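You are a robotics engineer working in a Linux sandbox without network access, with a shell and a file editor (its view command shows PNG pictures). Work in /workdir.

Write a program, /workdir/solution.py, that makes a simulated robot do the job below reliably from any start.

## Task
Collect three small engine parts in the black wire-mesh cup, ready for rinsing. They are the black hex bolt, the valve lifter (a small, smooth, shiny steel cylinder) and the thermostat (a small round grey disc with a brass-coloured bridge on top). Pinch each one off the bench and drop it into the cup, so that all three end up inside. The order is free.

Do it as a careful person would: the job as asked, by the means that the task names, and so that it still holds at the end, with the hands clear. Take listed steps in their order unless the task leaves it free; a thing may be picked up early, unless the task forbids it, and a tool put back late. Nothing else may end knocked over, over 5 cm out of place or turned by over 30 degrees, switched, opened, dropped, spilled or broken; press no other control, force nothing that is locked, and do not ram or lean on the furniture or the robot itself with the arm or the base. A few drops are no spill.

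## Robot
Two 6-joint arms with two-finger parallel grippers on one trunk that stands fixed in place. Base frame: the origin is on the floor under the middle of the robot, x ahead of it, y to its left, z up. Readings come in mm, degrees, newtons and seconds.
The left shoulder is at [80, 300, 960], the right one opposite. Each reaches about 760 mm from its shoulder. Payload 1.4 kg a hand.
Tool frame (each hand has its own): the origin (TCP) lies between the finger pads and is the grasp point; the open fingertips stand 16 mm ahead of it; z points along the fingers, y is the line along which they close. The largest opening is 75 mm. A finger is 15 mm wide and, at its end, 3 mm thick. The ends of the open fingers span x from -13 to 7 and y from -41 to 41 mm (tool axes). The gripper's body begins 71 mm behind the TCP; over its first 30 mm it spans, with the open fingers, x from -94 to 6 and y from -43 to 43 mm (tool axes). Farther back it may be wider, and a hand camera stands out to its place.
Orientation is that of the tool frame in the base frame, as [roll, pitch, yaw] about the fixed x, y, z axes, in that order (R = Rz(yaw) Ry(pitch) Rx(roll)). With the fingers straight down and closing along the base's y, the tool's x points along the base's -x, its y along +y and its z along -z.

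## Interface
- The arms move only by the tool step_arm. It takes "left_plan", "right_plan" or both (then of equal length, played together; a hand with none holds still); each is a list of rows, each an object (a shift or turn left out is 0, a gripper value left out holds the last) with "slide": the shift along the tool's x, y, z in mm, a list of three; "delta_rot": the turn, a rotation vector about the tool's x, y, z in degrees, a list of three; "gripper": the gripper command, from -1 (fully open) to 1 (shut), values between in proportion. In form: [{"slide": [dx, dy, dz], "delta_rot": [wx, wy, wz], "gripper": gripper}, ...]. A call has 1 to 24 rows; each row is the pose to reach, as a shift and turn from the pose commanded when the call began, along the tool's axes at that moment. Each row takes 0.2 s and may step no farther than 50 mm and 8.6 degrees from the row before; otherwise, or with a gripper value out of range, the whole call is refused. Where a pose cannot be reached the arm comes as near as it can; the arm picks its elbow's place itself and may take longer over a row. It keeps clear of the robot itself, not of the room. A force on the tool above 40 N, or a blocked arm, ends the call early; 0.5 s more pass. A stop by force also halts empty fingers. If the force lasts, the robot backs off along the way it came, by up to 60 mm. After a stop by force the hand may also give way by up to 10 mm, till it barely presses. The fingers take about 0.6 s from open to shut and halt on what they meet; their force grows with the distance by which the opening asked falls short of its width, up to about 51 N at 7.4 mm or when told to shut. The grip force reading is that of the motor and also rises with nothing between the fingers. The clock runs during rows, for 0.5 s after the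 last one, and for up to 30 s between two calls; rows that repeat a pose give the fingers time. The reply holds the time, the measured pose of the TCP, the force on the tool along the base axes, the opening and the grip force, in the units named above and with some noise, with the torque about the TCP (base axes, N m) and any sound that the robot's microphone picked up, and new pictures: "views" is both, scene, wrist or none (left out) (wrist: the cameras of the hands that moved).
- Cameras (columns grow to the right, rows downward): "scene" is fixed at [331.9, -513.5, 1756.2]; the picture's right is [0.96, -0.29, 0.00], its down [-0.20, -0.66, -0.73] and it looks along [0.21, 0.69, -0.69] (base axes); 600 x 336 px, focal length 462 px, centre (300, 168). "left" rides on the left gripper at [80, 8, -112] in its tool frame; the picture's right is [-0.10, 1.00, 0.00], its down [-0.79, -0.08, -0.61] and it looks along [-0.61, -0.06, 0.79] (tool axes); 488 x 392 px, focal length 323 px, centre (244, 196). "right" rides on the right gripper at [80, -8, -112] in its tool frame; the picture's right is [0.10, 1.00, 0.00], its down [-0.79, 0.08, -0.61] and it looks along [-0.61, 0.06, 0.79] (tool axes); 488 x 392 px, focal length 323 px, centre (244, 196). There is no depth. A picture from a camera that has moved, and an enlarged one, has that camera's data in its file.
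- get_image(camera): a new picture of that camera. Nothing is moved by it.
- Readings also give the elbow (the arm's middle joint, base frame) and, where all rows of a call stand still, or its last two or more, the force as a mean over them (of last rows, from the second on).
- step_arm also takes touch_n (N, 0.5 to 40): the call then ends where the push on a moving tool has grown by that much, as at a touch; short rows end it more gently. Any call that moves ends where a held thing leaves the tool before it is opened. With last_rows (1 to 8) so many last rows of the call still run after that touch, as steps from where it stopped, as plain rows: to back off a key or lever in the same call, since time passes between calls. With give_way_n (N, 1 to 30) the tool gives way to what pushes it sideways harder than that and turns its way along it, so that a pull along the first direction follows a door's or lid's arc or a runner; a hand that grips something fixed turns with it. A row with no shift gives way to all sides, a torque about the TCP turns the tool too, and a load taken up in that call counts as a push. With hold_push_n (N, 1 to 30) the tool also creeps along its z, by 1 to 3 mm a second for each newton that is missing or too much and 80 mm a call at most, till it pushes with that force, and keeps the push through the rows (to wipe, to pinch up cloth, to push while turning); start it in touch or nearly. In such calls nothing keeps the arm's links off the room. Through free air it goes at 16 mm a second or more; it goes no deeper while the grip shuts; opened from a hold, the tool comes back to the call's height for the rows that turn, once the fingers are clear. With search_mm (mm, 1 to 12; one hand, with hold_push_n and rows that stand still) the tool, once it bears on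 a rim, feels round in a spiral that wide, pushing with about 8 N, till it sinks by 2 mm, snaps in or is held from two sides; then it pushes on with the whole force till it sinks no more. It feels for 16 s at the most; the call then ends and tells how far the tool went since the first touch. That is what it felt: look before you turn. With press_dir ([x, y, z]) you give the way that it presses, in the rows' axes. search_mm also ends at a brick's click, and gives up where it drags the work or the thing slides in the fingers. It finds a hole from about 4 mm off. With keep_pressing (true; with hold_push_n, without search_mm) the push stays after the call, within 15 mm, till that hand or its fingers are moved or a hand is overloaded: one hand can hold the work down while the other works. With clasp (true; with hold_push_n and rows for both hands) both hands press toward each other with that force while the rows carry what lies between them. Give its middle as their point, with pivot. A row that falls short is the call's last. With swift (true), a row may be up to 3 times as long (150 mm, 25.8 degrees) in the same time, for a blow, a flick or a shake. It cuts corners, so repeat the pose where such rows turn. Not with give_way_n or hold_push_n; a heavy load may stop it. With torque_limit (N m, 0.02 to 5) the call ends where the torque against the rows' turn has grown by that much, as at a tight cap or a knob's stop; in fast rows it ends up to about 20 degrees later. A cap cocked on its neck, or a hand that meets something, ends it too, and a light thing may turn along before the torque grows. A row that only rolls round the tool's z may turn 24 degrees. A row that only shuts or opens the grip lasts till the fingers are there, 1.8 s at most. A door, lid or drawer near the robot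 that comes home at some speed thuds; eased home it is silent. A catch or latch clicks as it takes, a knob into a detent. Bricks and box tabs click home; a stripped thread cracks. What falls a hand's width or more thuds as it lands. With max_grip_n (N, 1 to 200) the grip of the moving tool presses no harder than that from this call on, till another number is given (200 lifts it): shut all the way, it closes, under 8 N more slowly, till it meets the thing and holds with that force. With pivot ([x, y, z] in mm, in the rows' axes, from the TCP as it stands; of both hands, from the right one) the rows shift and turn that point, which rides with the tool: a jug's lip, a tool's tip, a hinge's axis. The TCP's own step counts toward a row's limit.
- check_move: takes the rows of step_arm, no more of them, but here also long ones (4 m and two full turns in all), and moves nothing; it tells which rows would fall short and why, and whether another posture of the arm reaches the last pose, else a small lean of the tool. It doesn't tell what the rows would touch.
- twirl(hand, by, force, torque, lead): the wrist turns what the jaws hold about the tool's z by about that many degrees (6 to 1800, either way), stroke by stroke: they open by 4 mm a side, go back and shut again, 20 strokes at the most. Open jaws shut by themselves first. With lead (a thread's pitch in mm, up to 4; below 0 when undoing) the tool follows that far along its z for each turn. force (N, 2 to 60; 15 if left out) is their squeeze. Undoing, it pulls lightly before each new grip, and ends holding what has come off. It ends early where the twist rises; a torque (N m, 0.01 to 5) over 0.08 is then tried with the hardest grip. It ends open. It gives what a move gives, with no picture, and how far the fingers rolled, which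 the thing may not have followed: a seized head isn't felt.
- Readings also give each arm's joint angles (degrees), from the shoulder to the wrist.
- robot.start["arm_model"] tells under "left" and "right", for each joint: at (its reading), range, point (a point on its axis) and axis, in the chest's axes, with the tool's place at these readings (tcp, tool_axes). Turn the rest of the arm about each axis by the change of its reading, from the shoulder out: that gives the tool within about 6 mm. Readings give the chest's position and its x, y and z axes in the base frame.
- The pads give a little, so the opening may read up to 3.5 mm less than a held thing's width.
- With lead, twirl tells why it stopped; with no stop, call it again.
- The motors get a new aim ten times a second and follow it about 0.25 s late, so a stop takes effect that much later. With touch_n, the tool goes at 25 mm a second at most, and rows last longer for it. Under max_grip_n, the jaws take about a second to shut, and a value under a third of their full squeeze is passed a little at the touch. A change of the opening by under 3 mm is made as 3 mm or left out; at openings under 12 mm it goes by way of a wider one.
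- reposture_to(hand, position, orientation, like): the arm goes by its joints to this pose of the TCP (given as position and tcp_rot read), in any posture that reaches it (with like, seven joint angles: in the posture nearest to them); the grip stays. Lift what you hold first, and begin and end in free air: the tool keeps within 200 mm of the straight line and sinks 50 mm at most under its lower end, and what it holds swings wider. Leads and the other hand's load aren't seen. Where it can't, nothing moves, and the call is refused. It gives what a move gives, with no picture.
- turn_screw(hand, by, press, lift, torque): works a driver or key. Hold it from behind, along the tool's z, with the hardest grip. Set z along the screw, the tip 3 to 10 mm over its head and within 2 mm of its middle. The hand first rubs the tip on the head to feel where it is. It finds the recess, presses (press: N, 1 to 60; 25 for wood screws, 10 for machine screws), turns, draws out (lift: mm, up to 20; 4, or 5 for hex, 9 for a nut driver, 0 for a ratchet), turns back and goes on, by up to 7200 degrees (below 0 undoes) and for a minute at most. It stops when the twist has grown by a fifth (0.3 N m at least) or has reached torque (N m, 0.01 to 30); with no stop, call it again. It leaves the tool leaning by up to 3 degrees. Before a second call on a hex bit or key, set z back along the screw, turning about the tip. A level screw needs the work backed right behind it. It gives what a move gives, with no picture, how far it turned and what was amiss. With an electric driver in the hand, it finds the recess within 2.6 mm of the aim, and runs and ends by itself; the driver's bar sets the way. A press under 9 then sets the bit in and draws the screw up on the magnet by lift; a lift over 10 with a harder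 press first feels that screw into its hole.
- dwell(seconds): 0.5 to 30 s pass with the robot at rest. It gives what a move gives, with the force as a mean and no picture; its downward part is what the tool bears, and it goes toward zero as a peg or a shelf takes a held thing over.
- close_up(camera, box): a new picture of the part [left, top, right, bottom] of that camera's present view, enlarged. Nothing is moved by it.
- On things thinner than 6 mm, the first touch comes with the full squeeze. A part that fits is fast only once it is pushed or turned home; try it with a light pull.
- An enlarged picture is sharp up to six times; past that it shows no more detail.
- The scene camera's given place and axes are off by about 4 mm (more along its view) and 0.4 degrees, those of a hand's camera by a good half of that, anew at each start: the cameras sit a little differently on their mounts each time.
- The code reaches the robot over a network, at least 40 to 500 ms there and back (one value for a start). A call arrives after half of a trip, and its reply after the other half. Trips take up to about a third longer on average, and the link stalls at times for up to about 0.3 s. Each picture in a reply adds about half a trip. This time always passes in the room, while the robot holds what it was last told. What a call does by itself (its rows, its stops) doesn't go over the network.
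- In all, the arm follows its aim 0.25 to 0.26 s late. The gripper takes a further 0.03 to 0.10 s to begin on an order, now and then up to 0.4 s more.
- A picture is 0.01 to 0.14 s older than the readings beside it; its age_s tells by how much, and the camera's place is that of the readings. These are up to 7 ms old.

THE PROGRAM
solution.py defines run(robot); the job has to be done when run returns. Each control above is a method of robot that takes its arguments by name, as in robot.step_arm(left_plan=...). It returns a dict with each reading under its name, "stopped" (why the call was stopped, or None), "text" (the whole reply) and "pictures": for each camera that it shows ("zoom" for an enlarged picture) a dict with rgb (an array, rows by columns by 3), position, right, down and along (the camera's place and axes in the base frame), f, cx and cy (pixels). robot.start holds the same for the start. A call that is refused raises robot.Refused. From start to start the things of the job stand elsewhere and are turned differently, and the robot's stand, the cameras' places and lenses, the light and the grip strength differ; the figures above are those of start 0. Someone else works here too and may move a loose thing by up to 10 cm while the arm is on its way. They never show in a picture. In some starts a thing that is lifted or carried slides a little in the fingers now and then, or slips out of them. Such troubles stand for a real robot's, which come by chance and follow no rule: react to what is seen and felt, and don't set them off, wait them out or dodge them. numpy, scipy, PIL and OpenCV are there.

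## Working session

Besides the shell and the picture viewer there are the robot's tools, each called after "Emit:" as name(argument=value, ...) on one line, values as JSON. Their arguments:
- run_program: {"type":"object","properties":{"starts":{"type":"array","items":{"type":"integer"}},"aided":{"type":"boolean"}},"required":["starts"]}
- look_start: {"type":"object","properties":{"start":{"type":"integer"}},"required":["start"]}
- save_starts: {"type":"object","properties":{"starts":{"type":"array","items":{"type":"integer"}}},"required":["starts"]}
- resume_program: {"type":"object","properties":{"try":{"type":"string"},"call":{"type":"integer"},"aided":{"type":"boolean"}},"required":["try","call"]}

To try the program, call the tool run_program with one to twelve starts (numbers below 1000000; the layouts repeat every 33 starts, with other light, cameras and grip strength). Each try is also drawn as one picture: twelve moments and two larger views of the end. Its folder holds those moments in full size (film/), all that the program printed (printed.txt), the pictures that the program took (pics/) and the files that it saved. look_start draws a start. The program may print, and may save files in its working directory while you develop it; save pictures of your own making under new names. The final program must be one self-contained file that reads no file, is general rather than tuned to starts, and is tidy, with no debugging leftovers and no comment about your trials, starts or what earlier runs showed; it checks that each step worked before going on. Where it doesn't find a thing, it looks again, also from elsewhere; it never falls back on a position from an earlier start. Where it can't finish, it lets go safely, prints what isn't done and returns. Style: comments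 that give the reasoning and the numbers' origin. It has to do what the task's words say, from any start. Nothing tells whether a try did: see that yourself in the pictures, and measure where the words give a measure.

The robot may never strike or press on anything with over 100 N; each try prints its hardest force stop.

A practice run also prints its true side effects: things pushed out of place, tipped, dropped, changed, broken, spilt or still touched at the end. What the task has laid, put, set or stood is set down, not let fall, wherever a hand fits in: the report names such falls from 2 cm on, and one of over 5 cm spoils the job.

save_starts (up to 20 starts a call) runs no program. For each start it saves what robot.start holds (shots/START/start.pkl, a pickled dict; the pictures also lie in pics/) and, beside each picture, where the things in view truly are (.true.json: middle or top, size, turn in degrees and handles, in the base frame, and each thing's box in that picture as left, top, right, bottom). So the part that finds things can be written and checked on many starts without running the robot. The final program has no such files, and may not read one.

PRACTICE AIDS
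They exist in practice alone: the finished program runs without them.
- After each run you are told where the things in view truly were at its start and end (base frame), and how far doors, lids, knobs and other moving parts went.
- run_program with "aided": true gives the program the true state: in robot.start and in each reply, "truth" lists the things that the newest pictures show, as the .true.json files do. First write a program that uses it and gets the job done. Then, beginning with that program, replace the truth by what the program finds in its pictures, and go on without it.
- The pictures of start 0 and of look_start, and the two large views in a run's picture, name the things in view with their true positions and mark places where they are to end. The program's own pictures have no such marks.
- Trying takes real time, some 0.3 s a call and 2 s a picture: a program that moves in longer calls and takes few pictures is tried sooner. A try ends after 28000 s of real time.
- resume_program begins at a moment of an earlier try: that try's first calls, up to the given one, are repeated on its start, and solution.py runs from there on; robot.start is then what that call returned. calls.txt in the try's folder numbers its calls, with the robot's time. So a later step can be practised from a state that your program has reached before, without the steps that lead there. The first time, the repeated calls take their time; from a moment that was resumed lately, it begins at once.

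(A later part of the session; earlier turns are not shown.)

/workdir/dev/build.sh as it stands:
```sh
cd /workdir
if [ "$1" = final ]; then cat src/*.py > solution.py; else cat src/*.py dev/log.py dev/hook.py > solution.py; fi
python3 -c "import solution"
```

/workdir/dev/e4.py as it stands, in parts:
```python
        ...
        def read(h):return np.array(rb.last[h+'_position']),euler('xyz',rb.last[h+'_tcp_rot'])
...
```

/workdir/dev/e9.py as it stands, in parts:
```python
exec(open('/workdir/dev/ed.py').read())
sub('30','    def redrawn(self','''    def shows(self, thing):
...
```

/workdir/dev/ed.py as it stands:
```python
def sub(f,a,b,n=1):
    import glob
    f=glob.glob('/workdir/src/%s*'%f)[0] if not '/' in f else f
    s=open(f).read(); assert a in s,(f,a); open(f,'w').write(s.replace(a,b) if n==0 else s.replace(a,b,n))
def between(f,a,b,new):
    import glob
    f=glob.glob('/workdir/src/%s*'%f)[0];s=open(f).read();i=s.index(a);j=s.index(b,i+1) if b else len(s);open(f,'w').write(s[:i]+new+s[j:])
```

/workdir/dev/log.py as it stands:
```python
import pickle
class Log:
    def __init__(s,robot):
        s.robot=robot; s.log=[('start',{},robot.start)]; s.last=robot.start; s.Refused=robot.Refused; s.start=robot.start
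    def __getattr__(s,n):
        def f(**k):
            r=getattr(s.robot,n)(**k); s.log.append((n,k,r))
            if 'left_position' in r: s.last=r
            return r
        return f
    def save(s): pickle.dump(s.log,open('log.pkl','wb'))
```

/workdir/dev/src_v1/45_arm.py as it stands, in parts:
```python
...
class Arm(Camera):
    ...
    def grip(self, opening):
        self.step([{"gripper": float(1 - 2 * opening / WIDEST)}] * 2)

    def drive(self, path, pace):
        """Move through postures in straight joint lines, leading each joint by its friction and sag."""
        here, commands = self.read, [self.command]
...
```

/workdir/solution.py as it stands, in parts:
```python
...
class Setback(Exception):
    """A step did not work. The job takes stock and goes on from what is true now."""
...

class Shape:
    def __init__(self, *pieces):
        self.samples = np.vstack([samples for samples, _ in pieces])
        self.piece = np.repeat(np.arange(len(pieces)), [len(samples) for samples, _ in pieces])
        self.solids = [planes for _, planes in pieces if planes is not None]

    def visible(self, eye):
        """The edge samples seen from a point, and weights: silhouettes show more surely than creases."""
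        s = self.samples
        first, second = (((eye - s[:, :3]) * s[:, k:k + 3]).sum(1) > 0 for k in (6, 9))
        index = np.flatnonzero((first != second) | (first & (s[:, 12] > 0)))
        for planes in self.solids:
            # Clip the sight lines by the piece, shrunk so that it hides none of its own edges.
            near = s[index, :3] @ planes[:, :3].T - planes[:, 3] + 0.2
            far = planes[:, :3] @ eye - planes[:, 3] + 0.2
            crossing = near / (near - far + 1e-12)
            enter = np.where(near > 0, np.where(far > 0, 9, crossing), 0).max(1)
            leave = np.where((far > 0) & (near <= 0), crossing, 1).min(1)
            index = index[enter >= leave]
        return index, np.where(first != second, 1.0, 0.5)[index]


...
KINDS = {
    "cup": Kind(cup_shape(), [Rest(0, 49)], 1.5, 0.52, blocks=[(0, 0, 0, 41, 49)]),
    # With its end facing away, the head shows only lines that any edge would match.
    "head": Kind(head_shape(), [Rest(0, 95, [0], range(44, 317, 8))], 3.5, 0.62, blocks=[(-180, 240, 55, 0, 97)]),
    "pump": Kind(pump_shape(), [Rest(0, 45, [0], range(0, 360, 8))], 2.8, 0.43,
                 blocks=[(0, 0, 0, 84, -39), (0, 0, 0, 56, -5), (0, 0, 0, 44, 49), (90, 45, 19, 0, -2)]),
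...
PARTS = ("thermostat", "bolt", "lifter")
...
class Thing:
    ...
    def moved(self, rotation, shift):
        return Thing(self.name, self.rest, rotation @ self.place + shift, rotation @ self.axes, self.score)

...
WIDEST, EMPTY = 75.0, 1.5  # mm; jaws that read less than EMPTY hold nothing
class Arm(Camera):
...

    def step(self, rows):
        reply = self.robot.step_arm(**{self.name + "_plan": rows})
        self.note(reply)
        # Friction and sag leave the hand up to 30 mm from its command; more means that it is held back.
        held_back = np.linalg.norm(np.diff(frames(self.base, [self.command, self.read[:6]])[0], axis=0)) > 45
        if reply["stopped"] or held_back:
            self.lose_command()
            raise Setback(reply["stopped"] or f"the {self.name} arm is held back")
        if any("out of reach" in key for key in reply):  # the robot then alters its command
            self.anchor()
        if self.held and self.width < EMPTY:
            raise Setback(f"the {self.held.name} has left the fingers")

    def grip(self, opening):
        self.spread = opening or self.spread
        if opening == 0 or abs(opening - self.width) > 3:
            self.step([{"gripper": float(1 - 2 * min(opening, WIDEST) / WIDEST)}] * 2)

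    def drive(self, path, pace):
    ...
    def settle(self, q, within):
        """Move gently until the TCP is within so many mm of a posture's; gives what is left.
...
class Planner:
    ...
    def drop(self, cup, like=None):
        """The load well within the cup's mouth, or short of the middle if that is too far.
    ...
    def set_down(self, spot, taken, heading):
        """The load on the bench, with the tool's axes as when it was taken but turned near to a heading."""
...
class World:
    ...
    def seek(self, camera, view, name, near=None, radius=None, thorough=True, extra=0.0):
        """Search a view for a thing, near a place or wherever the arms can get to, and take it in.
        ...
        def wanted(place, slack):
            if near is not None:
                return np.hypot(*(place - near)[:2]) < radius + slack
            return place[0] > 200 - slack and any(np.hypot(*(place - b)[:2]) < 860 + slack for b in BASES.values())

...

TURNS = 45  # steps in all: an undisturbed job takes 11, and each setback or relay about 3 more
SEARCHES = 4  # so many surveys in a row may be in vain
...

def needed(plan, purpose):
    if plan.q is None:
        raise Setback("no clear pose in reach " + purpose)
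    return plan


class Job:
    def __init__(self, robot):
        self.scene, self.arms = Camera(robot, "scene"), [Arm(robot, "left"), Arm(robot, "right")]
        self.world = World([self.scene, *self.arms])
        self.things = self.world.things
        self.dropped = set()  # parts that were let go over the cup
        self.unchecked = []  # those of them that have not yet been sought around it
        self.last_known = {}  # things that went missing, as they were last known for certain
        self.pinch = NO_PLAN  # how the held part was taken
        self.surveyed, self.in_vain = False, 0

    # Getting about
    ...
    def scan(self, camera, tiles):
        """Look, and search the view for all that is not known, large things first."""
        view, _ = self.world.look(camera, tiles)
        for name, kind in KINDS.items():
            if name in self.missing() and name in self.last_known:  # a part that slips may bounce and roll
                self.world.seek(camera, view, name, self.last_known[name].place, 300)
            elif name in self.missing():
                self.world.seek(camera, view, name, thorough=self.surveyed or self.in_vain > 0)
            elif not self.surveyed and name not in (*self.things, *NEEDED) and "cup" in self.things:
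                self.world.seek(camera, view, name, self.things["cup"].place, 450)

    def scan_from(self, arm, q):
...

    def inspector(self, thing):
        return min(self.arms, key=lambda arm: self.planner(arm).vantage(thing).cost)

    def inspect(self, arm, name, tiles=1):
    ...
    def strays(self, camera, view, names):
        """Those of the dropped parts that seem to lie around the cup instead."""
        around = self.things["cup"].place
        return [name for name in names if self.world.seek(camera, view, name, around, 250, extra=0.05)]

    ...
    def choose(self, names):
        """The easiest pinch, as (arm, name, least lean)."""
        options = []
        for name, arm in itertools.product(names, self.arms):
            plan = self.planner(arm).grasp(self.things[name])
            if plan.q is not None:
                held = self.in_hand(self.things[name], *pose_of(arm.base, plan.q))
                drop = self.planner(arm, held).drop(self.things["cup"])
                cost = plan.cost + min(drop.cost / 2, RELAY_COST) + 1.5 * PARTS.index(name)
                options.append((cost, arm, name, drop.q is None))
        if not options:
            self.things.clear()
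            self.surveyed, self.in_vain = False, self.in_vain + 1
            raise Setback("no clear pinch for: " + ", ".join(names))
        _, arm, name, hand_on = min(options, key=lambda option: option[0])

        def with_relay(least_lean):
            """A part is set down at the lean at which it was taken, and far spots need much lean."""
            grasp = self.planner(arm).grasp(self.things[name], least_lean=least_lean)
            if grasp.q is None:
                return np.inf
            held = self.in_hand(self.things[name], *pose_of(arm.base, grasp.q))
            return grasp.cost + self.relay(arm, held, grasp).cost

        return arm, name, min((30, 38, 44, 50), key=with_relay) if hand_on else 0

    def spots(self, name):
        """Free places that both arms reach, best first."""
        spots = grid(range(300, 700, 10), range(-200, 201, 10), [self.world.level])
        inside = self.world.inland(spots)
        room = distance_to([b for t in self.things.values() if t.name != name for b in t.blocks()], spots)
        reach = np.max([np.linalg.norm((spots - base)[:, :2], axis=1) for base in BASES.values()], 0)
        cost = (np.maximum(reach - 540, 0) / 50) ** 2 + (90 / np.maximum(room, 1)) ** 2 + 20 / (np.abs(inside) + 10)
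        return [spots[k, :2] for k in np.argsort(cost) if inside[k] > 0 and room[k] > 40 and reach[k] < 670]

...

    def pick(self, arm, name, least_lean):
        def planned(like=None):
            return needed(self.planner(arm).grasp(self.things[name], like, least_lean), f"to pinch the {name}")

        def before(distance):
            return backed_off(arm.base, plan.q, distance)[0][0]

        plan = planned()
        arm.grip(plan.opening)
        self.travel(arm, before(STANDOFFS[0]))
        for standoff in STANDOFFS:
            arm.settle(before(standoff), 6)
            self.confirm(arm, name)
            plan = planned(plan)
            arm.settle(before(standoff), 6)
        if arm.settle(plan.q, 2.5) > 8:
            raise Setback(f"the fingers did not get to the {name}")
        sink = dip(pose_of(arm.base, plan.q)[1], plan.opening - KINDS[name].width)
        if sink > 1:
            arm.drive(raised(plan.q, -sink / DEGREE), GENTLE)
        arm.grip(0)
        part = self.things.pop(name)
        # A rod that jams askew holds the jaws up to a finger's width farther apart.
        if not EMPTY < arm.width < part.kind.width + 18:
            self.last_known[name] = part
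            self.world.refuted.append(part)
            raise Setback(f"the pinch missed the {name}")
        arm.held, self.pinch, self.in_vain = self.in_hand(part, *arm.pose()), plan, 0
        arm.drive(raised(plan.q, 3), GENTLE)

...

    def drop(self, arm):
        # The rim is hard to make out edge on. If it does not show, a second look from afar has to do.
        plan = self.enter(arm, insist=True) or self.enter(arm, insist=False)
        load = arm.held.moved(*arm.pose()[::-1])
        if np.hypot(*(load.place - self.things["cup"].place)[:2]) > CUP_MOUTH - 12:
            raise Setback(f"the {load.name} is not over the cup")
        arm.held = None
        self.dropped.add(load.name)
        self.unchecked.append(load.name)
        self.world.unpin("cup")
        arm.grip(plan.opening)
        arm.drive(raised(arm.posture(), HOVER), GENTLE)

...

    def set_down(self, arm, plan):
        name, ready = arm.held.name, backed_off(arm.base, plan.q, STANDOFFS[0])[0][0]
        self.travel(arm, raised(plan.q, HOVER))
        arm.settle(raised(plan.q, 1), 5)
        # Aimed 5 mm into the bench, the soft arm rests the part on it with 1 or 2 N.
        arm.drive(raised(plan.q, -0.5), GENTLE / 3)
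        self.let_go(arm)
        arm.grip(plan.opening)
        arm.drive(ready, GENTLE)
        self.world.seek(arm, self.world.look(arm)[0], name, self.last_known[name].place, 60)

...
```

```bash
cd /workdir && cat > dev/e10.py <<'E'
exec(open('/workdir/dev/ed.py').read())
sub('60','for name, kind in KINDS.items():','for name in KINDS:')
sub('45','''            self.step([{"gripper": float(1 - 2 * min(opening, WIDEST) / WIDEST)}] * 2)
''','''            self.step([{"gripper": float(1 - 2 * opening / WIDEST)}] * 2)
        if self.width < opening - 6:  # twice the least change that the gripper makes
            raise Setback(f"the {self.name} fingers did not open")
''')
E
python3 dev/e10.py; grep -n "arm.grip(\|min(WIDEST" src/*.py | cut -c1-150
cat > dev/fault2.py <<'E'

# ---- early stops (development only)
_run2 = run
def run(robot):
    import zlib
    rng = np.random.default_rng(zlib.crc32(np.array(robot.start['pictures']['scene']['position']).tobytes()))
    class R:
        left, n = 5, 0
        def __getattr__(s, k): return getattr(robot, k)
        def step_arm(s, **k):
            s.n += 1
            if s.left and s.n > 8 and 'slide' in list(k.values())[0][0] and rng.random() < .14:
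                r = robot.step_arm(touch_n=0.5, **k); s.left -= bool(r['stopped']); return r
            return robot.step_arm(**k)
    _run2(R())
E
sh dev/build.sh; cat dev/fault2.py >> solution.py; python3 -c "import solution"; sed -n '/#61 /,/#76 /p' runs/019_start329/trace.txt | sed 's/ err .*//' | cut -c1-170
```

```text
src/50_planner.py:86:        for opening in [like.opening] if like else {min(WIDEST, part.kind.width + more) for more in (24, 36, 64)}:
src/50_planner.py:110:        return self.cheapest(tcp, axes, cost, min(WIDEST, self.held.kind.width + 24), self.from_above, like,
src/50_planner.py:119:        return self.cheapest(tcp, axes, (yaw / 30) ** 2, min(WIDEST, self.held.kind.width + 36), self.from_behind,
src/60_job.py:62:            arm.grip(arm.spread)
src/60_job.py:236:        arm.grip(plan.opening)
src/60_job.py:248:        arm.grip(0)
src/60_job.py:290:        arm.grip(plan.opening)
src/60_job.py:306:        arm.grip(plan.opening)
109.0 #61 DROP
109.0 #61 INSPECT
110.8 #62     drive l 1 to [ 579.   88. 1038.] L50 off [-0.4  1.1 -6.2] dq [ 0.   0.8 -0.5  1.   0.3 -0.2] w 20.0
110.8 #63 look 9 left cup 0.73 cup 0.74 cup 0.73 cup 0.72 pump 0.45 pump 0.44 pump 0.31 pump 0.31 seen ['cup', 'pump'] lvl 907.5
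110.8 #63   confirmed cup [770.3 120.3 956.8]
113.7 #64     drive l 2 to [ 761.  123. 1079.] L83 off [-1.   3.5 -5.1] dq [ 0.3  0.2 -0.5  1.8 -0.2  0.3] w 20.0
115.3 #65     drive l 1 to [ 766.  122. 1045.] L80 off [-0.7  1.2 -1.2] dq [ 0.1 -0.1  0.2  0.4 -0.  -0. ] w 20.0
115.3 #66 look 10 left cup 0.54 cup 0.58 cup 0.35 cup 0.28 seen [] lvl 907.5
117.8 #67     drive l 1 to [ 761.  123. 1079.] L83 off [ 2.2  0.3 -7.5] dq [ 0.1  1.2 -1.1  0.6 -0.  -0.2] w 20.0
117.8 #67 INSPECT
120.2 #68     drive l 2 to [ 579.   88. 1038.] L50 off [ 0.9 -2.5  1.9] dq [-0.2 -0.2  0.4 -0.9 -0.   0.3] w 20.0
120.2 #69 look 11 left cup 0.72 cup 0.69 cup 0.70 cup 0.44 pump 0.45 pump 0.44 pump 0.45 pump 0.47 seen ['cup', 'pump'] lvl 907.6
120.2 #69   confirmed cup [770.6 119.  956.9]
123.2 #70     drive l 1 to [ 761.  121. 1079.] L83 off [1.3 0.2 0.5] dq [ 0.1  1.3 -2.8  1.8 -0.2 -0.2] w 20.0
124.8 #71     drive l 1 to [ 766.  120. 1045.] L80 off [-1.4  0.4 -0.6] dq [ 0.  -0.6  0.9 -0.   0.1 -0.3] w 20.0
124.8 #72 look 12 left cup 0.79 cup 0.48 cup 0.47 cup 0.54 seen ['cup'] lvl 907.9
126.8 #73     drive l 1 to [ 768.  120. 1024.] L78 off [-1.6 -0.9  2.7] dq [-0.1 -0.8  1.  -0.4  0.2 -0.2] w 20.0
126.8 #74 look 13 left cup 0.80 cup 0.48 cup 0.80 cup 0.55 seen ['cup'] lvl 907.9
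129.3 #75   grip 45 -> 45.1 [ 765.1  119.6 1023.2] 
131.6 #76     drive l 1 to [ 758.  121. 1079.] L82 off [ 1.8  2.2 10.4] dq [ 0.2  0.  -0.9 -0.7 -0.1  0.5] w 45.1
```

Emit:
run_program(starts=[331,332,334,336], aided=true)

```text
start 331: the program ran to its end; ended at 226 s after 121 calls; force stops 0; side effects: none; picture: runs/020_start331/film.png
truly, at the start (base frame, mm): hex bolt middle [594.0, -35.0, 915.0], turned -39.0 degrees; pen pot middle [556.0, 115.0, 954.0], turned 43.0 degrees; gummed valve lifter middle [521.0, 194.0, 929.0], turned 80.0 degrees; thermostat middle [581.0, -190.0, 916.0], turned 18.0 degrees; timing gear middle [571.0, 274.0, 917.0], turned -89.0 degrees; rocker arm middle [715.0, -357.0, 916.0], turned 4.0 degrees; water pump middle [726.0, -112.0, 952.0], turned -86.0 degrees
truly, at the end (base frame, mm): hex bolt middle [562.0, 122.0, 953.0], turned -13.0 degrees; pen pot middle [564.0, 120.0, 954.0], turned 43.0 degrees; gummed valve lifter middle [556.0, 134.0, 920.0], turned 116.0 degrees; thermostat middle [572.0, 106.0, 926.0], turned 74.0 degrees
Setback: stopped in row 1 (left hand): the force on the tool changed by as much as was asked; the commanded pose now lies on the row's line, as far along as the tool got
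Setback: stopped in row 2 (right hand): the force on the tool changed by as much as was asked; the commanded pose now lies on the row's line, as far along as the tool got
Setback: stopped in row 1 (right hand): the force on the tool changed by as much as was asked; the commanded pose now lies on the row's line, as far along as the tool got
Setback: stopped in row 1 (left hand): the force on the tool changed by as much as was asked; the commanded pose now lies on the row's line, as far along as the tool got
Setback: stopped in row 2 (left hand): the force on the tool changed by as much as was asked; the commanded pose now lies on the row's line, as far along as the tool got
Done: the three parts were dropped into the cup, and none lies around it.

start 332: the program ran to its end; ended at 223 s after 135 calls; force stops 0; side effects: none; picture: runs/020_start332/film.png
truly, at the start (base frame, mm): hex bolt middle [643.0, -71.0, 910.0], turned -49.0 degrees; pen pot middle [749.0, 4.0, 949.0], turned 157.0 degrees; gummed valve lifter middle [505.0, 21.0, 924.0], turned -141.0 degrees; thermostat middle [516.0, -300.0, 911.0], turned -129.0 degrees; timing gear middle [543.0, 188.0, 912.0], turned -98.0 degrees; ball bearing middle [561.0, 395.0, 909.0], turned -96.0 degrees; oil filter middle [574.0, 608.0, 950.0], turned -91.0 degrees; twin-cam head middle [751.0, 380.0, 995.0], turned -97.0 degrees; water pump middle [681.0, -291.0, 947.0], turned -95.0 degrees
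truly, at the end (base frame, mm): hex bolt middle [714.0, 9.0, 933.0], turned 89.0 degrees; pen pot middle [725.0, 10.0, 949.0], turned 151.0 degrees; gummed valve lifter middle [699.0, 10.0, 928.0], turned -38.0 degrees; thermostat middle [731.0, 12.0, 922.0], turned -162.0 degrees
Setback: stopped in row 1 (left hand): the force on the tool changed by as much as was asked; the commanded pose now lies on the row's line, as far along as the tool got
Setback: stopped in row 1 (left hand): the force on the tool changed by as much as was asked; the commanded pose now lies on the row's line, as far along as the tool got
Setback: stopped in row 1 (left hand): the force on the tool changed by as much as was asked; the commanded pose now lies on the row's line, as far along as the tool got
Setback: stopped in row 1 (right hand): the force on the tool changed by as much as was asked; the commanded pose now lies on the row's line, as far along as the tool got
Setback: stopped in row 1 (right hand): the force on the tool changed by as much as was asked; the commanded pose now lies on the row's line, as far along as the tool got
Done: the three parts were dropped into the cup, and none lies around it.

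start 334: the program ran to its end; ended at 242 s after 141 calls; force stops 0; side effects: none; picture: runs/020_start334/film.png
truly, at the start (base frame, mm): hex bolt middle [600.0, 35.0, 914.0], turned 87.0 degrees; pen pot middle [713.0, 114.0, 953.0], turned 102.0 degrees; gummed valve lifter middle [573.0, 221.0, 928.0], turned 55.0 degrees; thermostat middle [619.0, -152.0, 915.0], turned -85.0 degrees; timing gear middle [537.0, 328.0, 916.0], turned -88.0 degrees; ball bearing middle [516.0, 534.0, 913.0], turned -86.0 degrees; rocker arm middle [751.0, -334.0, 915.0], turned 6.0 degrees; twin-cam head middle [706.0, 554.0, 999.0], turned -87.0 degrees; water pump middle [755.0, -89.0, 951.0], turned -85.0 degrees
truly, at the end (base frame, mm): hex bolt middle [700.0, 110.0, 938.0], turned -160.0 degrees; pen pot middle [700.0, 113.0, 953.0], turned 98.0 degrees; gummed valve lifter middle [707.0, 104.0, 919.0], turned 99.0 degrees; thermostat middle [698.0, 124.0, 925.0], turned -78.0 degrees; oil filter middle [491.0, 746.0, 954.0], turned -81.0 degrees; ball bearing middle [516.0, 534.0, 913.0], turned -86.0 degrees
Setback: stopped in row 1 (left hand): the force on the tool changed by as much as was asked; the commanded pose now lies on the row's line, as far along as the tool got
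Setback: stopped in row 1 (right hand): the force on the tool changed by as much as was asked; the commanded pose now lies on the row's line, as far along as the tool got
Setback: stopped in row 1 (right hand): the force on the tool changed by as much as was asked; the commanded pose now lies on the row's line, as far along as the tool got
Setback: stopped in row 2 (right hand): the force on the tool changed by as much as was asked; the commanded pose now lies on the row's line, as far along as the tool got
Setback: stopped in row 1 (right hand): the force on the tool changed by as much as was asked; the commanded pose now lies on the row's line, as far along as the tool got
Done: the three parts were dropped into the cup, and none lies around it.

start 336: the program ran to its end; ended at 220 s after 133 calls; force stops 0; side effects: none; picture: runs/020_start336/film.png
truly, at the start (base frame, mm): hex bolt middle [625.0, 197.0, 902.0], turned 99.0 degrees; pen pot middle [791.0, 237.0, 942.0], turned -102.0 degrees; gummed valve lifter middle [519.0, 289.0, 917.0], turned 149.0 degrees; thermostat middle [587.0, 79.0, 903.0], turned -104.0 degrees; timing gear middle [534.0, 370.0, 905.0], turned -87.0 degrees; ball bearing middle [511.0, 576.0, 901.0], turned -85.0 degrees; water pump middle [746.0, 55.0, 939.0], turned -84.0 degrees; twin-cam head middle [700.0, 598.0, 988.0], turned -86.0 degrees
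truly, at the end (base frame, mm): hex bolt middle [802.0, 241.0, 924.0], turned 148.0 degrees; pen pot middle [800.0, 240.0, 942.0], turned -102.0 degrees; gummed valve lifter middle [791.0, 252.0, 938.0], turned -50.0 degrees; thermostat middle [795.0, 232.0, 907.0], turned -26.0 degrees; oil filter middle [483.0, 788.0, 943.0], turned -80.0 degrees
Setback: stopped in row 1 (right hand): the force on the tool changed by as much as was asked; the commanded pose now lies on the row's line, as far along as the tool got
Setback: stopped in row 1 (left hand): the force on the tool changed by as much as was asked; the commanded pose now lies on the row's line, as far along as the tool got
Setback: stopped in row 1 (left hand): the force on the tool changed by as much as was asked; the commanded pose now lies on the row's line, as far along as the tool got
Setback: stopped in row 1 (left hand): the force on the tool changed by as much as was asked; the commanded pose now lies on the row's line, as far along as the tool got
Setback: stopped in row 1 (left hand): the force on the tool changed by as much as was asked; the commanded pose now lies on the row's line, as far along as the tool got
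Done: the three parts were dropped into the cup, and none lies around it.
```

```bash
cd /workdir && cat > dev/e11.py <<'E'
exec(open('/workdir/dev/ed.py').read())
sub('60','TURNS = 45  # steps in all: an undisturbed job takes 11, and each setback or relay about 3 more',
 'TURNS = 45  # a survey, three steps to a part and a last look make 11; the rest is for relays and setbacks')
sub('60','''def needed(plan, purpose):
''','''def needed(plan, purpose):
    """A plan that the step cannot do without."""
''')
sub('60','''class Job:
''','''class Job:
    """The state of the work, and its steps. A step that does not work raises a Setback."""

''')
sub('60','''                self.world.seek(camera, view, name, self.things["cup"].place, 450)
''','''                # Neighbours matter only along the ways to the cup, which are up to 400 mm long.
                self.world.seek(camera, view, name, self.things["cup"].place, 450)
''')
sub('60','''    def inspector(self, thing):
''','''    def inspector(self, thing):
        """The arm that gets the better look at a thing."""
''')
sub('60','''"""Those of the dropped parts that seem to lie around the cup instead."""''','''"""Those of the dropped parts that seem to lie around the cup instead, as far as one may roll."""''')
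sub('60','''        if not options:
            self.things.clear()
''','''        if not options:  # something may be mistaken, so all is surveyed anew
            self.things.clear()
''')
sub('60','''"""The easiest pinch, as (arm, name, least lean)."""''','''"""The easiest pinch, as (arm, name, least lean). Among near equals the order of PARTS decides."""''')
sub('60','''        """Free places that both arms reach, best first."""
''','''        """Free places that both arms reach, best first.

        Beyond 540 mm a hand has to lean ever more, and at 670 mm its camera comes down to the bench.
        """
''')
sub('60','''    def pick(self, arm, name, least_lean):
''','''    def pick(self, arm, name, least_lean):
        """Close in on a part, measuring it on the way, pinch it and lift it."""
''')
sub('60','''        if arm.settle(plan.q, 2.5) > 8:
''','''        if arm.settle(plan.q, 2.5) > 8:  # half a finger's width
''')
sub('60','''    def drop(self, arm):
''','''    def drop(self, arm):
        """Let the load fall into the cup, with its middle more than a lifter's radius inside the rim."""
''')
sub('60','''    def set_down(self, arm, plan):
''','''    def set_down(self, arm, plan):
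        """Rest the load on the bench, let go, and see where it lies."""
''')
sub('55','''            return place[0] > 200 - slack''','''            # Ahead of the trunk, and within the given reach plus the 100 mm by which a thing may be moved.
            return place[0] > 200 - slack''')
sub('45','''    def grip(self, opening):
''','''    def grip(self, opening):
        """Set the jaws' opening; at 0 they squeeze with full force, which steel parts bear."""
''')
sub('45','''    def step(self, rows):
''','''    def step(self, rows):
        """Play rows, and check that the arm has followed and still has its load."""
''')
sub('20','''class Shape:
''','''class Shape:
    """The edges of a thing that is put together from pieces."""

''')
E
python3 dev/e11.py && sh dev/build.sh final && awk 'length>120{print FILENAME": "FNR}' solution.py; wc -l solution.py; grep -n -i "open(\|pickle\|truth\b\|trial\|\bruns\?\b\|print(" solution.py; md5sum solution.py; python3 -c "print([ (s,s%33) for s in range(60000,60006)])"
```

```text
1519 solution.py
172:    """One end of the cylinder head: x runs out of its end face, -y out of its chambers."""
655:    """A camera whose frame follows from some readings; the truth is `error` more than they say."""
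1499:def run(robot):
1507:                print("Done: the three parts were dropped into the cup, and none lies around it.")
1510:            print("Setback:", trouble)
1518:            print(f"The {arm.name} arm is not clear:", trouble)
1519:    print("Not known to be in the cup:", ", ".join(name for name in PARTS if name not in job.dropped) or "none")
bb429910eec00fdff33930839fb8418d  solution.py
[(60000, 6), (60001, 7), (60002, 8), (60003, 9), (60004, 10), (60005, 11)]
```

Emit:
run_program(starts=[60000,60001,60002,60003,60004,60005])

```text
start 60000: the program ran to its end; ended at 178 s after 115 calls; force stops 0; side effects: none; picture: runs/021_start60000/film.png
truly, at the start (base frame, mm): hex bolt middle [625.0, 197.0, 915.0], turned 99.0 degrees; pen pot middle [791.0, 237.0, 954.0], turned -102.0 degrees; gummed valve lifter middle [519.0, 289.0, 929.0], turned 149.0 degrees; thermostat middle [587.0, 79.0, 915.0], turned -104.0 degrees; timing gear middle [534.0, 370.0, 917.0], turned -87.0 degrees; ball bearing middle [511.0, 576.0, 914.0], turned -85.0 degrees; rocker arm middle [745.0, -191.0, 915.0], turned 7.0 degrees; water pump middle [746.0, 55.0, 951.0], turned -84.0 degrees; twin-cam head middle [700.0, 598.0, 1000.0], turned -86.0 degrees
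truly, at the end (base frame, mm): hex bolt middle [795.0, 242.0, 945.0], turned 174.0 degrees; pen pot middle [794.0, 234.0, 954.0], turned -101.0 degrees; gummed valve lifter middle [799.0, 228.0, 953.0], turned -169.0 degrees; thermostat middle [788.0, 227.0, 919.0], turned -79.0 degrees; oil filter middle [483.0, 788.0, 955.0], turned -80.0 degrees; ball bearing middle [511.0, 576.0, 914.0], turned -85.0 degrees
Done: the three parts were dropped into the cup, and none lies around it.

start 60001: the program ran to its end; ended at 202 s after 114 calls; force stops 0; side effects: none; picture: runs/021_start60001/film.png
truly, at the start (base frame, mm): hex bolt middle [549.0, 127.0, 913.0], turned -77.0 degrees; pen pot middle [694.0, 69.0, 952.0], turned -26.0 degrees; gummed valve lifter middle [524.0, 205.0, 927.0], turned -168.0 degrees; thermostat middle [546.0, -193.0, 913.0], turned -177.0 degrees; timing gear middle [570.0, 275.0, 915.0], turned -96.0 degrees; ball bearing middle [581.0, 482.0, 911.0], turned -95.0 degrees; water pump middle [682.0, -128.0, 949.0], turned -93.0 degrees; twin-cam head middle [771.0, 472.0, 998.0], turned -96.0 degrees; oil filter middle [589.0, 695.0, 953.0], turned -90.0 degrees
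truly, at the end (base frame, mm): hex bolt middle [707.0, 68.0, 934.0], turned -12.0 degrees; pen pot middle [707.0, 73.0, 952.0], turned -17.0 degrees; gummed valve lifter middle [697.0, 74.0, 948.0], turned 3.0 degrees; thermostat middle [713.0, 80.0, 918.0], turned -11.0 degrees
Done: the three parts were dropped into the cup, and none lies around it.

start 60002: the program ran to its end; ended at 208 s after 123 calls; force stops 0; side effects: none; picture: runs/021_start60002/film.png
truly, at the start (base frame, mm): hex bolt middle [474.0, 117.0, 911.0], turned -169.0 degrees; pen pot middle [731.0, 50.0, 950.0], turned 7.0 degrees; gummed valve lifter middle [536.0, 73.0, 925.0], turned -129.0 degrees; thermostat middle [527.0, -142.0, 911.0], turned -147.0 degrees; timing gear middle [513.0, 258.0, 913.0], turned -91.0 degrees; rocker arm middle [648.0, -377.0, 911.0], turned 3.0 degrees; water pump middle [665.0, -132.0, 947.0], turned -88.0 degrees; twin-cam head middle [694.0, 475.0, 996.0], turned -90.0 degrees
truly, at the end (base frame, mm): hex bolt middle [753.0, 64.0, 944.0], turned 134.0 degrees; pen pot middle [749.0, 59.0, 950.0], turned 5.0 degrees; gummed valve lifter middle [743.0, 67.0, 955.0], turned -131.0 degrees; thermostat middle [731.0, 55.0, 921.0], turned -109.0 degrees
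Done: the three parts were dropped into the cup, and none lies around it.

start 60003: the program ran to its end; ended at 275 s after 145 calls; force stops 0; side effects: none; picture: runs/021_start60003/film.png
truly, at the start (base frame, mm): hex bolt middle [639.0, 19.0, 916.0], turned 145.0 degrees; pen pot middle [718.0, 158.0, 955.0], turned -44.0 degrees; gummed valve lifter middle [544.0, 79.0, 930.0], turned 109.0 degrees; thermostat middle [621.0, -198.0, 916.0], turned 123.0 degrees; timing gear middle [565.0, 266.0, 918.0], turned -92.0 degrees; ball bearing middle [562.0, 474.0, 915.0], turned -91.0 degrees; rocker arm middle [759.0, -371.0, 916.0], turned 1.0 degrees; twin-cam head middle [752.0, 477.0, 1001.0], turned -92.0 degrees; water pump middle [786.0, -126.0, 952.0], turned -90.0 degrees
truly, at the end (base frame, mm): hex bolt middle [723.0, 161.0, 928.0], turned 104.0 degrees; pen pot middle [717.0, 159.0, 955.0], turned -42.0 degrees; gummed valve lifter middle [715.0, 143.0, 920.0], turned 87.0 degrees; thermostat middle [709.0, 165.0, 937.0], turned 167.0 degrees
Done: the three parts were dropped into the cup, and none lies around it.

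start 60004: the program ran to its end; ended at 222 s after 133 calls; force stops 0; side effects: none; picture: runs/021_start60004/film.png
truly, at the start (base frame, mm): hex bolt middle [635.0, 35.0, 916.0], turned -34.0 degrees; pen pot middle [758.0, 63.0, 955.0], turned 180.0 degrees; gummed valve lifter middle [554.0, 37.0, 930.0], turned 156.0 degrees; thermostat middle [651.0, -94.0, 917.0], turned -93.0 degrees; timing gear middle [574.0, 290.0, 918.0], turned -95.0 degrees; ball bearing middle [581.0, 497.0, 915.0], turned -93.0 degrees; rocker arm middle [735.0, -356.0, 917.0], turned -2.0 degrees; twin-cam head middle [772.0, 491.0, 1001.0], turned -95.0 degrees; water pump middle [772.0, -113.0, 953.0], turned -92.0 degrees
truly, at the end (base frame, mm): hex bolt middle [729.0, 64.0, 942.0], turned -2.0 degrees; pen pot middle [727.0, 77.0, 955.0], turned -173.0 degrees; gummed valve lifter middle [733.0, 69.0, 921.0], turned 138.0 degrees; thermostat middle [721.0, 85.0, 937.0], turned 170.0 degrees
Setback: the cup is not where it was
Done: the three parts were dropped into the cup, and none lies around it.

start 60005: the program ran to its end; ended at 265 s after 133 calls; force stops 0; side effects: none; picture: runs/021_start60005/film.png
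truly, at the start (base frame, mm): hex bolt middle [595.0, -12.0, 902.0], turned -12.0 degrees; pen pot middle [627.0, 58.0, 941.0], turned -10.0 degrees; gummed valve lifter middle [533.0, 23.0, 916.0], turned 24.0 degrees; thermostat middle [493.0, -298.0, 903.0], turned 118.0 degrees; timing gear middle [543.0, 194.0, 904.0], turned -98.0 degrees; ball bearing middle [560.0, 401.0, 901.0], turned -96.0 degrees; rocker arm middle [640.0, -422.0, 903.0], turned -4.0 degrees; twin-cam head middle [750.0, 386.0, 987.0], turned -97.0 degrees; water pump middle [688.0, -180.0, 939.0], turned -95.0 degrees
truly, at the end (base frame, mm): hex bolt middle [636.0, 48.0, 928.0], turned -19.0 degrees; pen pot middle [637.0, 52.0, 941.0], turned -5.0 degrees; gummed valve lifter middle [631.0, 36.0, 906.0], turned -110.0 degrees; thermostat middle [639.0, 63.0, 913.0], turned 169.0 degrees
Done: the three parts were dropped into the cup, and none lies around it.
```

```bash
cd /workdir && md5sum solution.py && wc -l solution.py && ls runs | tail -12 && cat runs/021_start60004/printed.txt && ls runs/021_start60004 && cat runs/021_start60004/calls.txt | head -200
```

```text
bb429910eec00fdff33930839fb8418d  solution.py
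1519 solution.py
019_start329
019_start330
020_start331
020_start332
020_start334
020_start336
021_start60000
021_start60001
021_start60002
021_start60003
021_start60004
021_start60005
Setback: the cup is not where it was
Done: the three parts were dropped into the cup, and none lies around it.
calls.txt
film
film.png
pics
printed.txt
solution.py
1 1.4 s step_arm
2 3.1 s step_arm
3 4.0 s reposture_to
4 5.4 s step_arm
5 7.3 s step_arm
6 8.2 s reposture_to
7 12.0 s step_arm
8 15.9 s step_arm
9 16.0 s get_image
10 16.2 s close_up
11 16.4 s close_up
12 16.6 s close_up
13 16.8 s close_up
14 17.0 s close_up
15 17.2 s close_up
16 17.4 s close_up
17 17.6 s close_up
18 17.8 s close_up
19 45.6 s step_arm
20 45.8 s get_image
21 46.0 s close_up
22 46.2 s close_up
23 46.4 s close_up
24 46.5 s close_up
25 48.7 s step_arm
26 48.8 s get_image
27 49.0 s close_up
28 49.2 s close_up
29 49.4 s close_up
30 49.6 s close_up
31 53.3 s step_arm
32 56.4 s step_arm
33 60.8 s step_arm
34 60.9 s get_image
35 61.1 s close_up
36 61.3 s close_up
37 61.5 s close_up
38 61.7 s close_up
39 63.9 s step_arm
40 64.0 s get_image
41 64.2 s close_up
42 64.5 s close_up
43 64.7 s close_up
44 64.8 s close_up
45 69.9 s step_arm
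46 73.0 s step_arm
47 78.3 s step_arm
48 80.7 s step_arm
49 80.8 s get_image
50 83.0 s step_arm
51 83.1 s get_image
52 84.9 s step_arm
53 86.3 s step_arm
54 87.8 s step_arm
55 89.4 s step_arm
56 89.5 s get_image
57 92.2 s step_arm
58 93.6 s step_arm
59 93.7 s get_image
60 95.9 s step_arm
61 98.1 s step_arm
62 98.2 s get_image
63 100.8 s step_arm
64 102.5 s step_arm
65 102.6 s get_image
66 104.1 s step_arm
67 104.2 s get_image
68 105.6 s step_arm
69 106.8 s step_arm
70 109.0 s step_arm
71 111.4 s step_arm
72 111.5 s get_image
73 113.4 s step_arm
74 113.5 s get_image
75 121.2 s step_arm
76 125.8 s step_arm
77 130.9 s step_arm
78 133.6 s step_arm
79 133.7 s get_image
80 135.2 s step_arm
81 136.9 s step_arm
82 137.0 s get_image
83 138.9 s step_arm
84 140.7 s step_arm
85 142.1 s step_arm
86 144.8 s step_arm
87 144.9 s get_image
88 147.9 s step_arm
89 149.7 s step_arm
90 149.8 s get_image
91 150.4 s get_image
92 151.8 s step_arm
93 153.0 s step_arm
94 155.3 s step_arm
95 157.8 s step_arm
96 157.9 s get_image
97 169.3 s step_arm
98 171.5 s step_arm
99 176.8 s step_arm
100 181.8 s step_arm
101 184.5 s step_arm
102 184.6 s get_image
103 186.5 s step_arm
104 186.6 s get_image
105 188.4 s step_arm
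106 189.5 s step_arm
107 190.5 s step_arm
108 191.6 s step_arm
109 193.0 s step_arm
110 194.4 s step_arm
111 196.9 s step_arm
112 197.1 s get_image
113 200.3 s step_arm
114 202.0 s step_arm
115 202.1 s get_image
116 203.5 s step_arm
117 203.7 s get_image
118 205.2 s step_arm
119 207.1 s step_arm
120 210.1 s step_arm
121 210.2 s get_image
122 215.5 s step_arm
123 220.1 s step_arm
124 220.3 s get_image
125 220.5 s close_up
126 220.7 s close_up
127 220.9 s close_up
128 221.1 s close_up
129 221.3 s close_up
130 221.5 s close_up
131 221.7 s close_up
132 221.9 s close_up
133 222.1 s close_up
```

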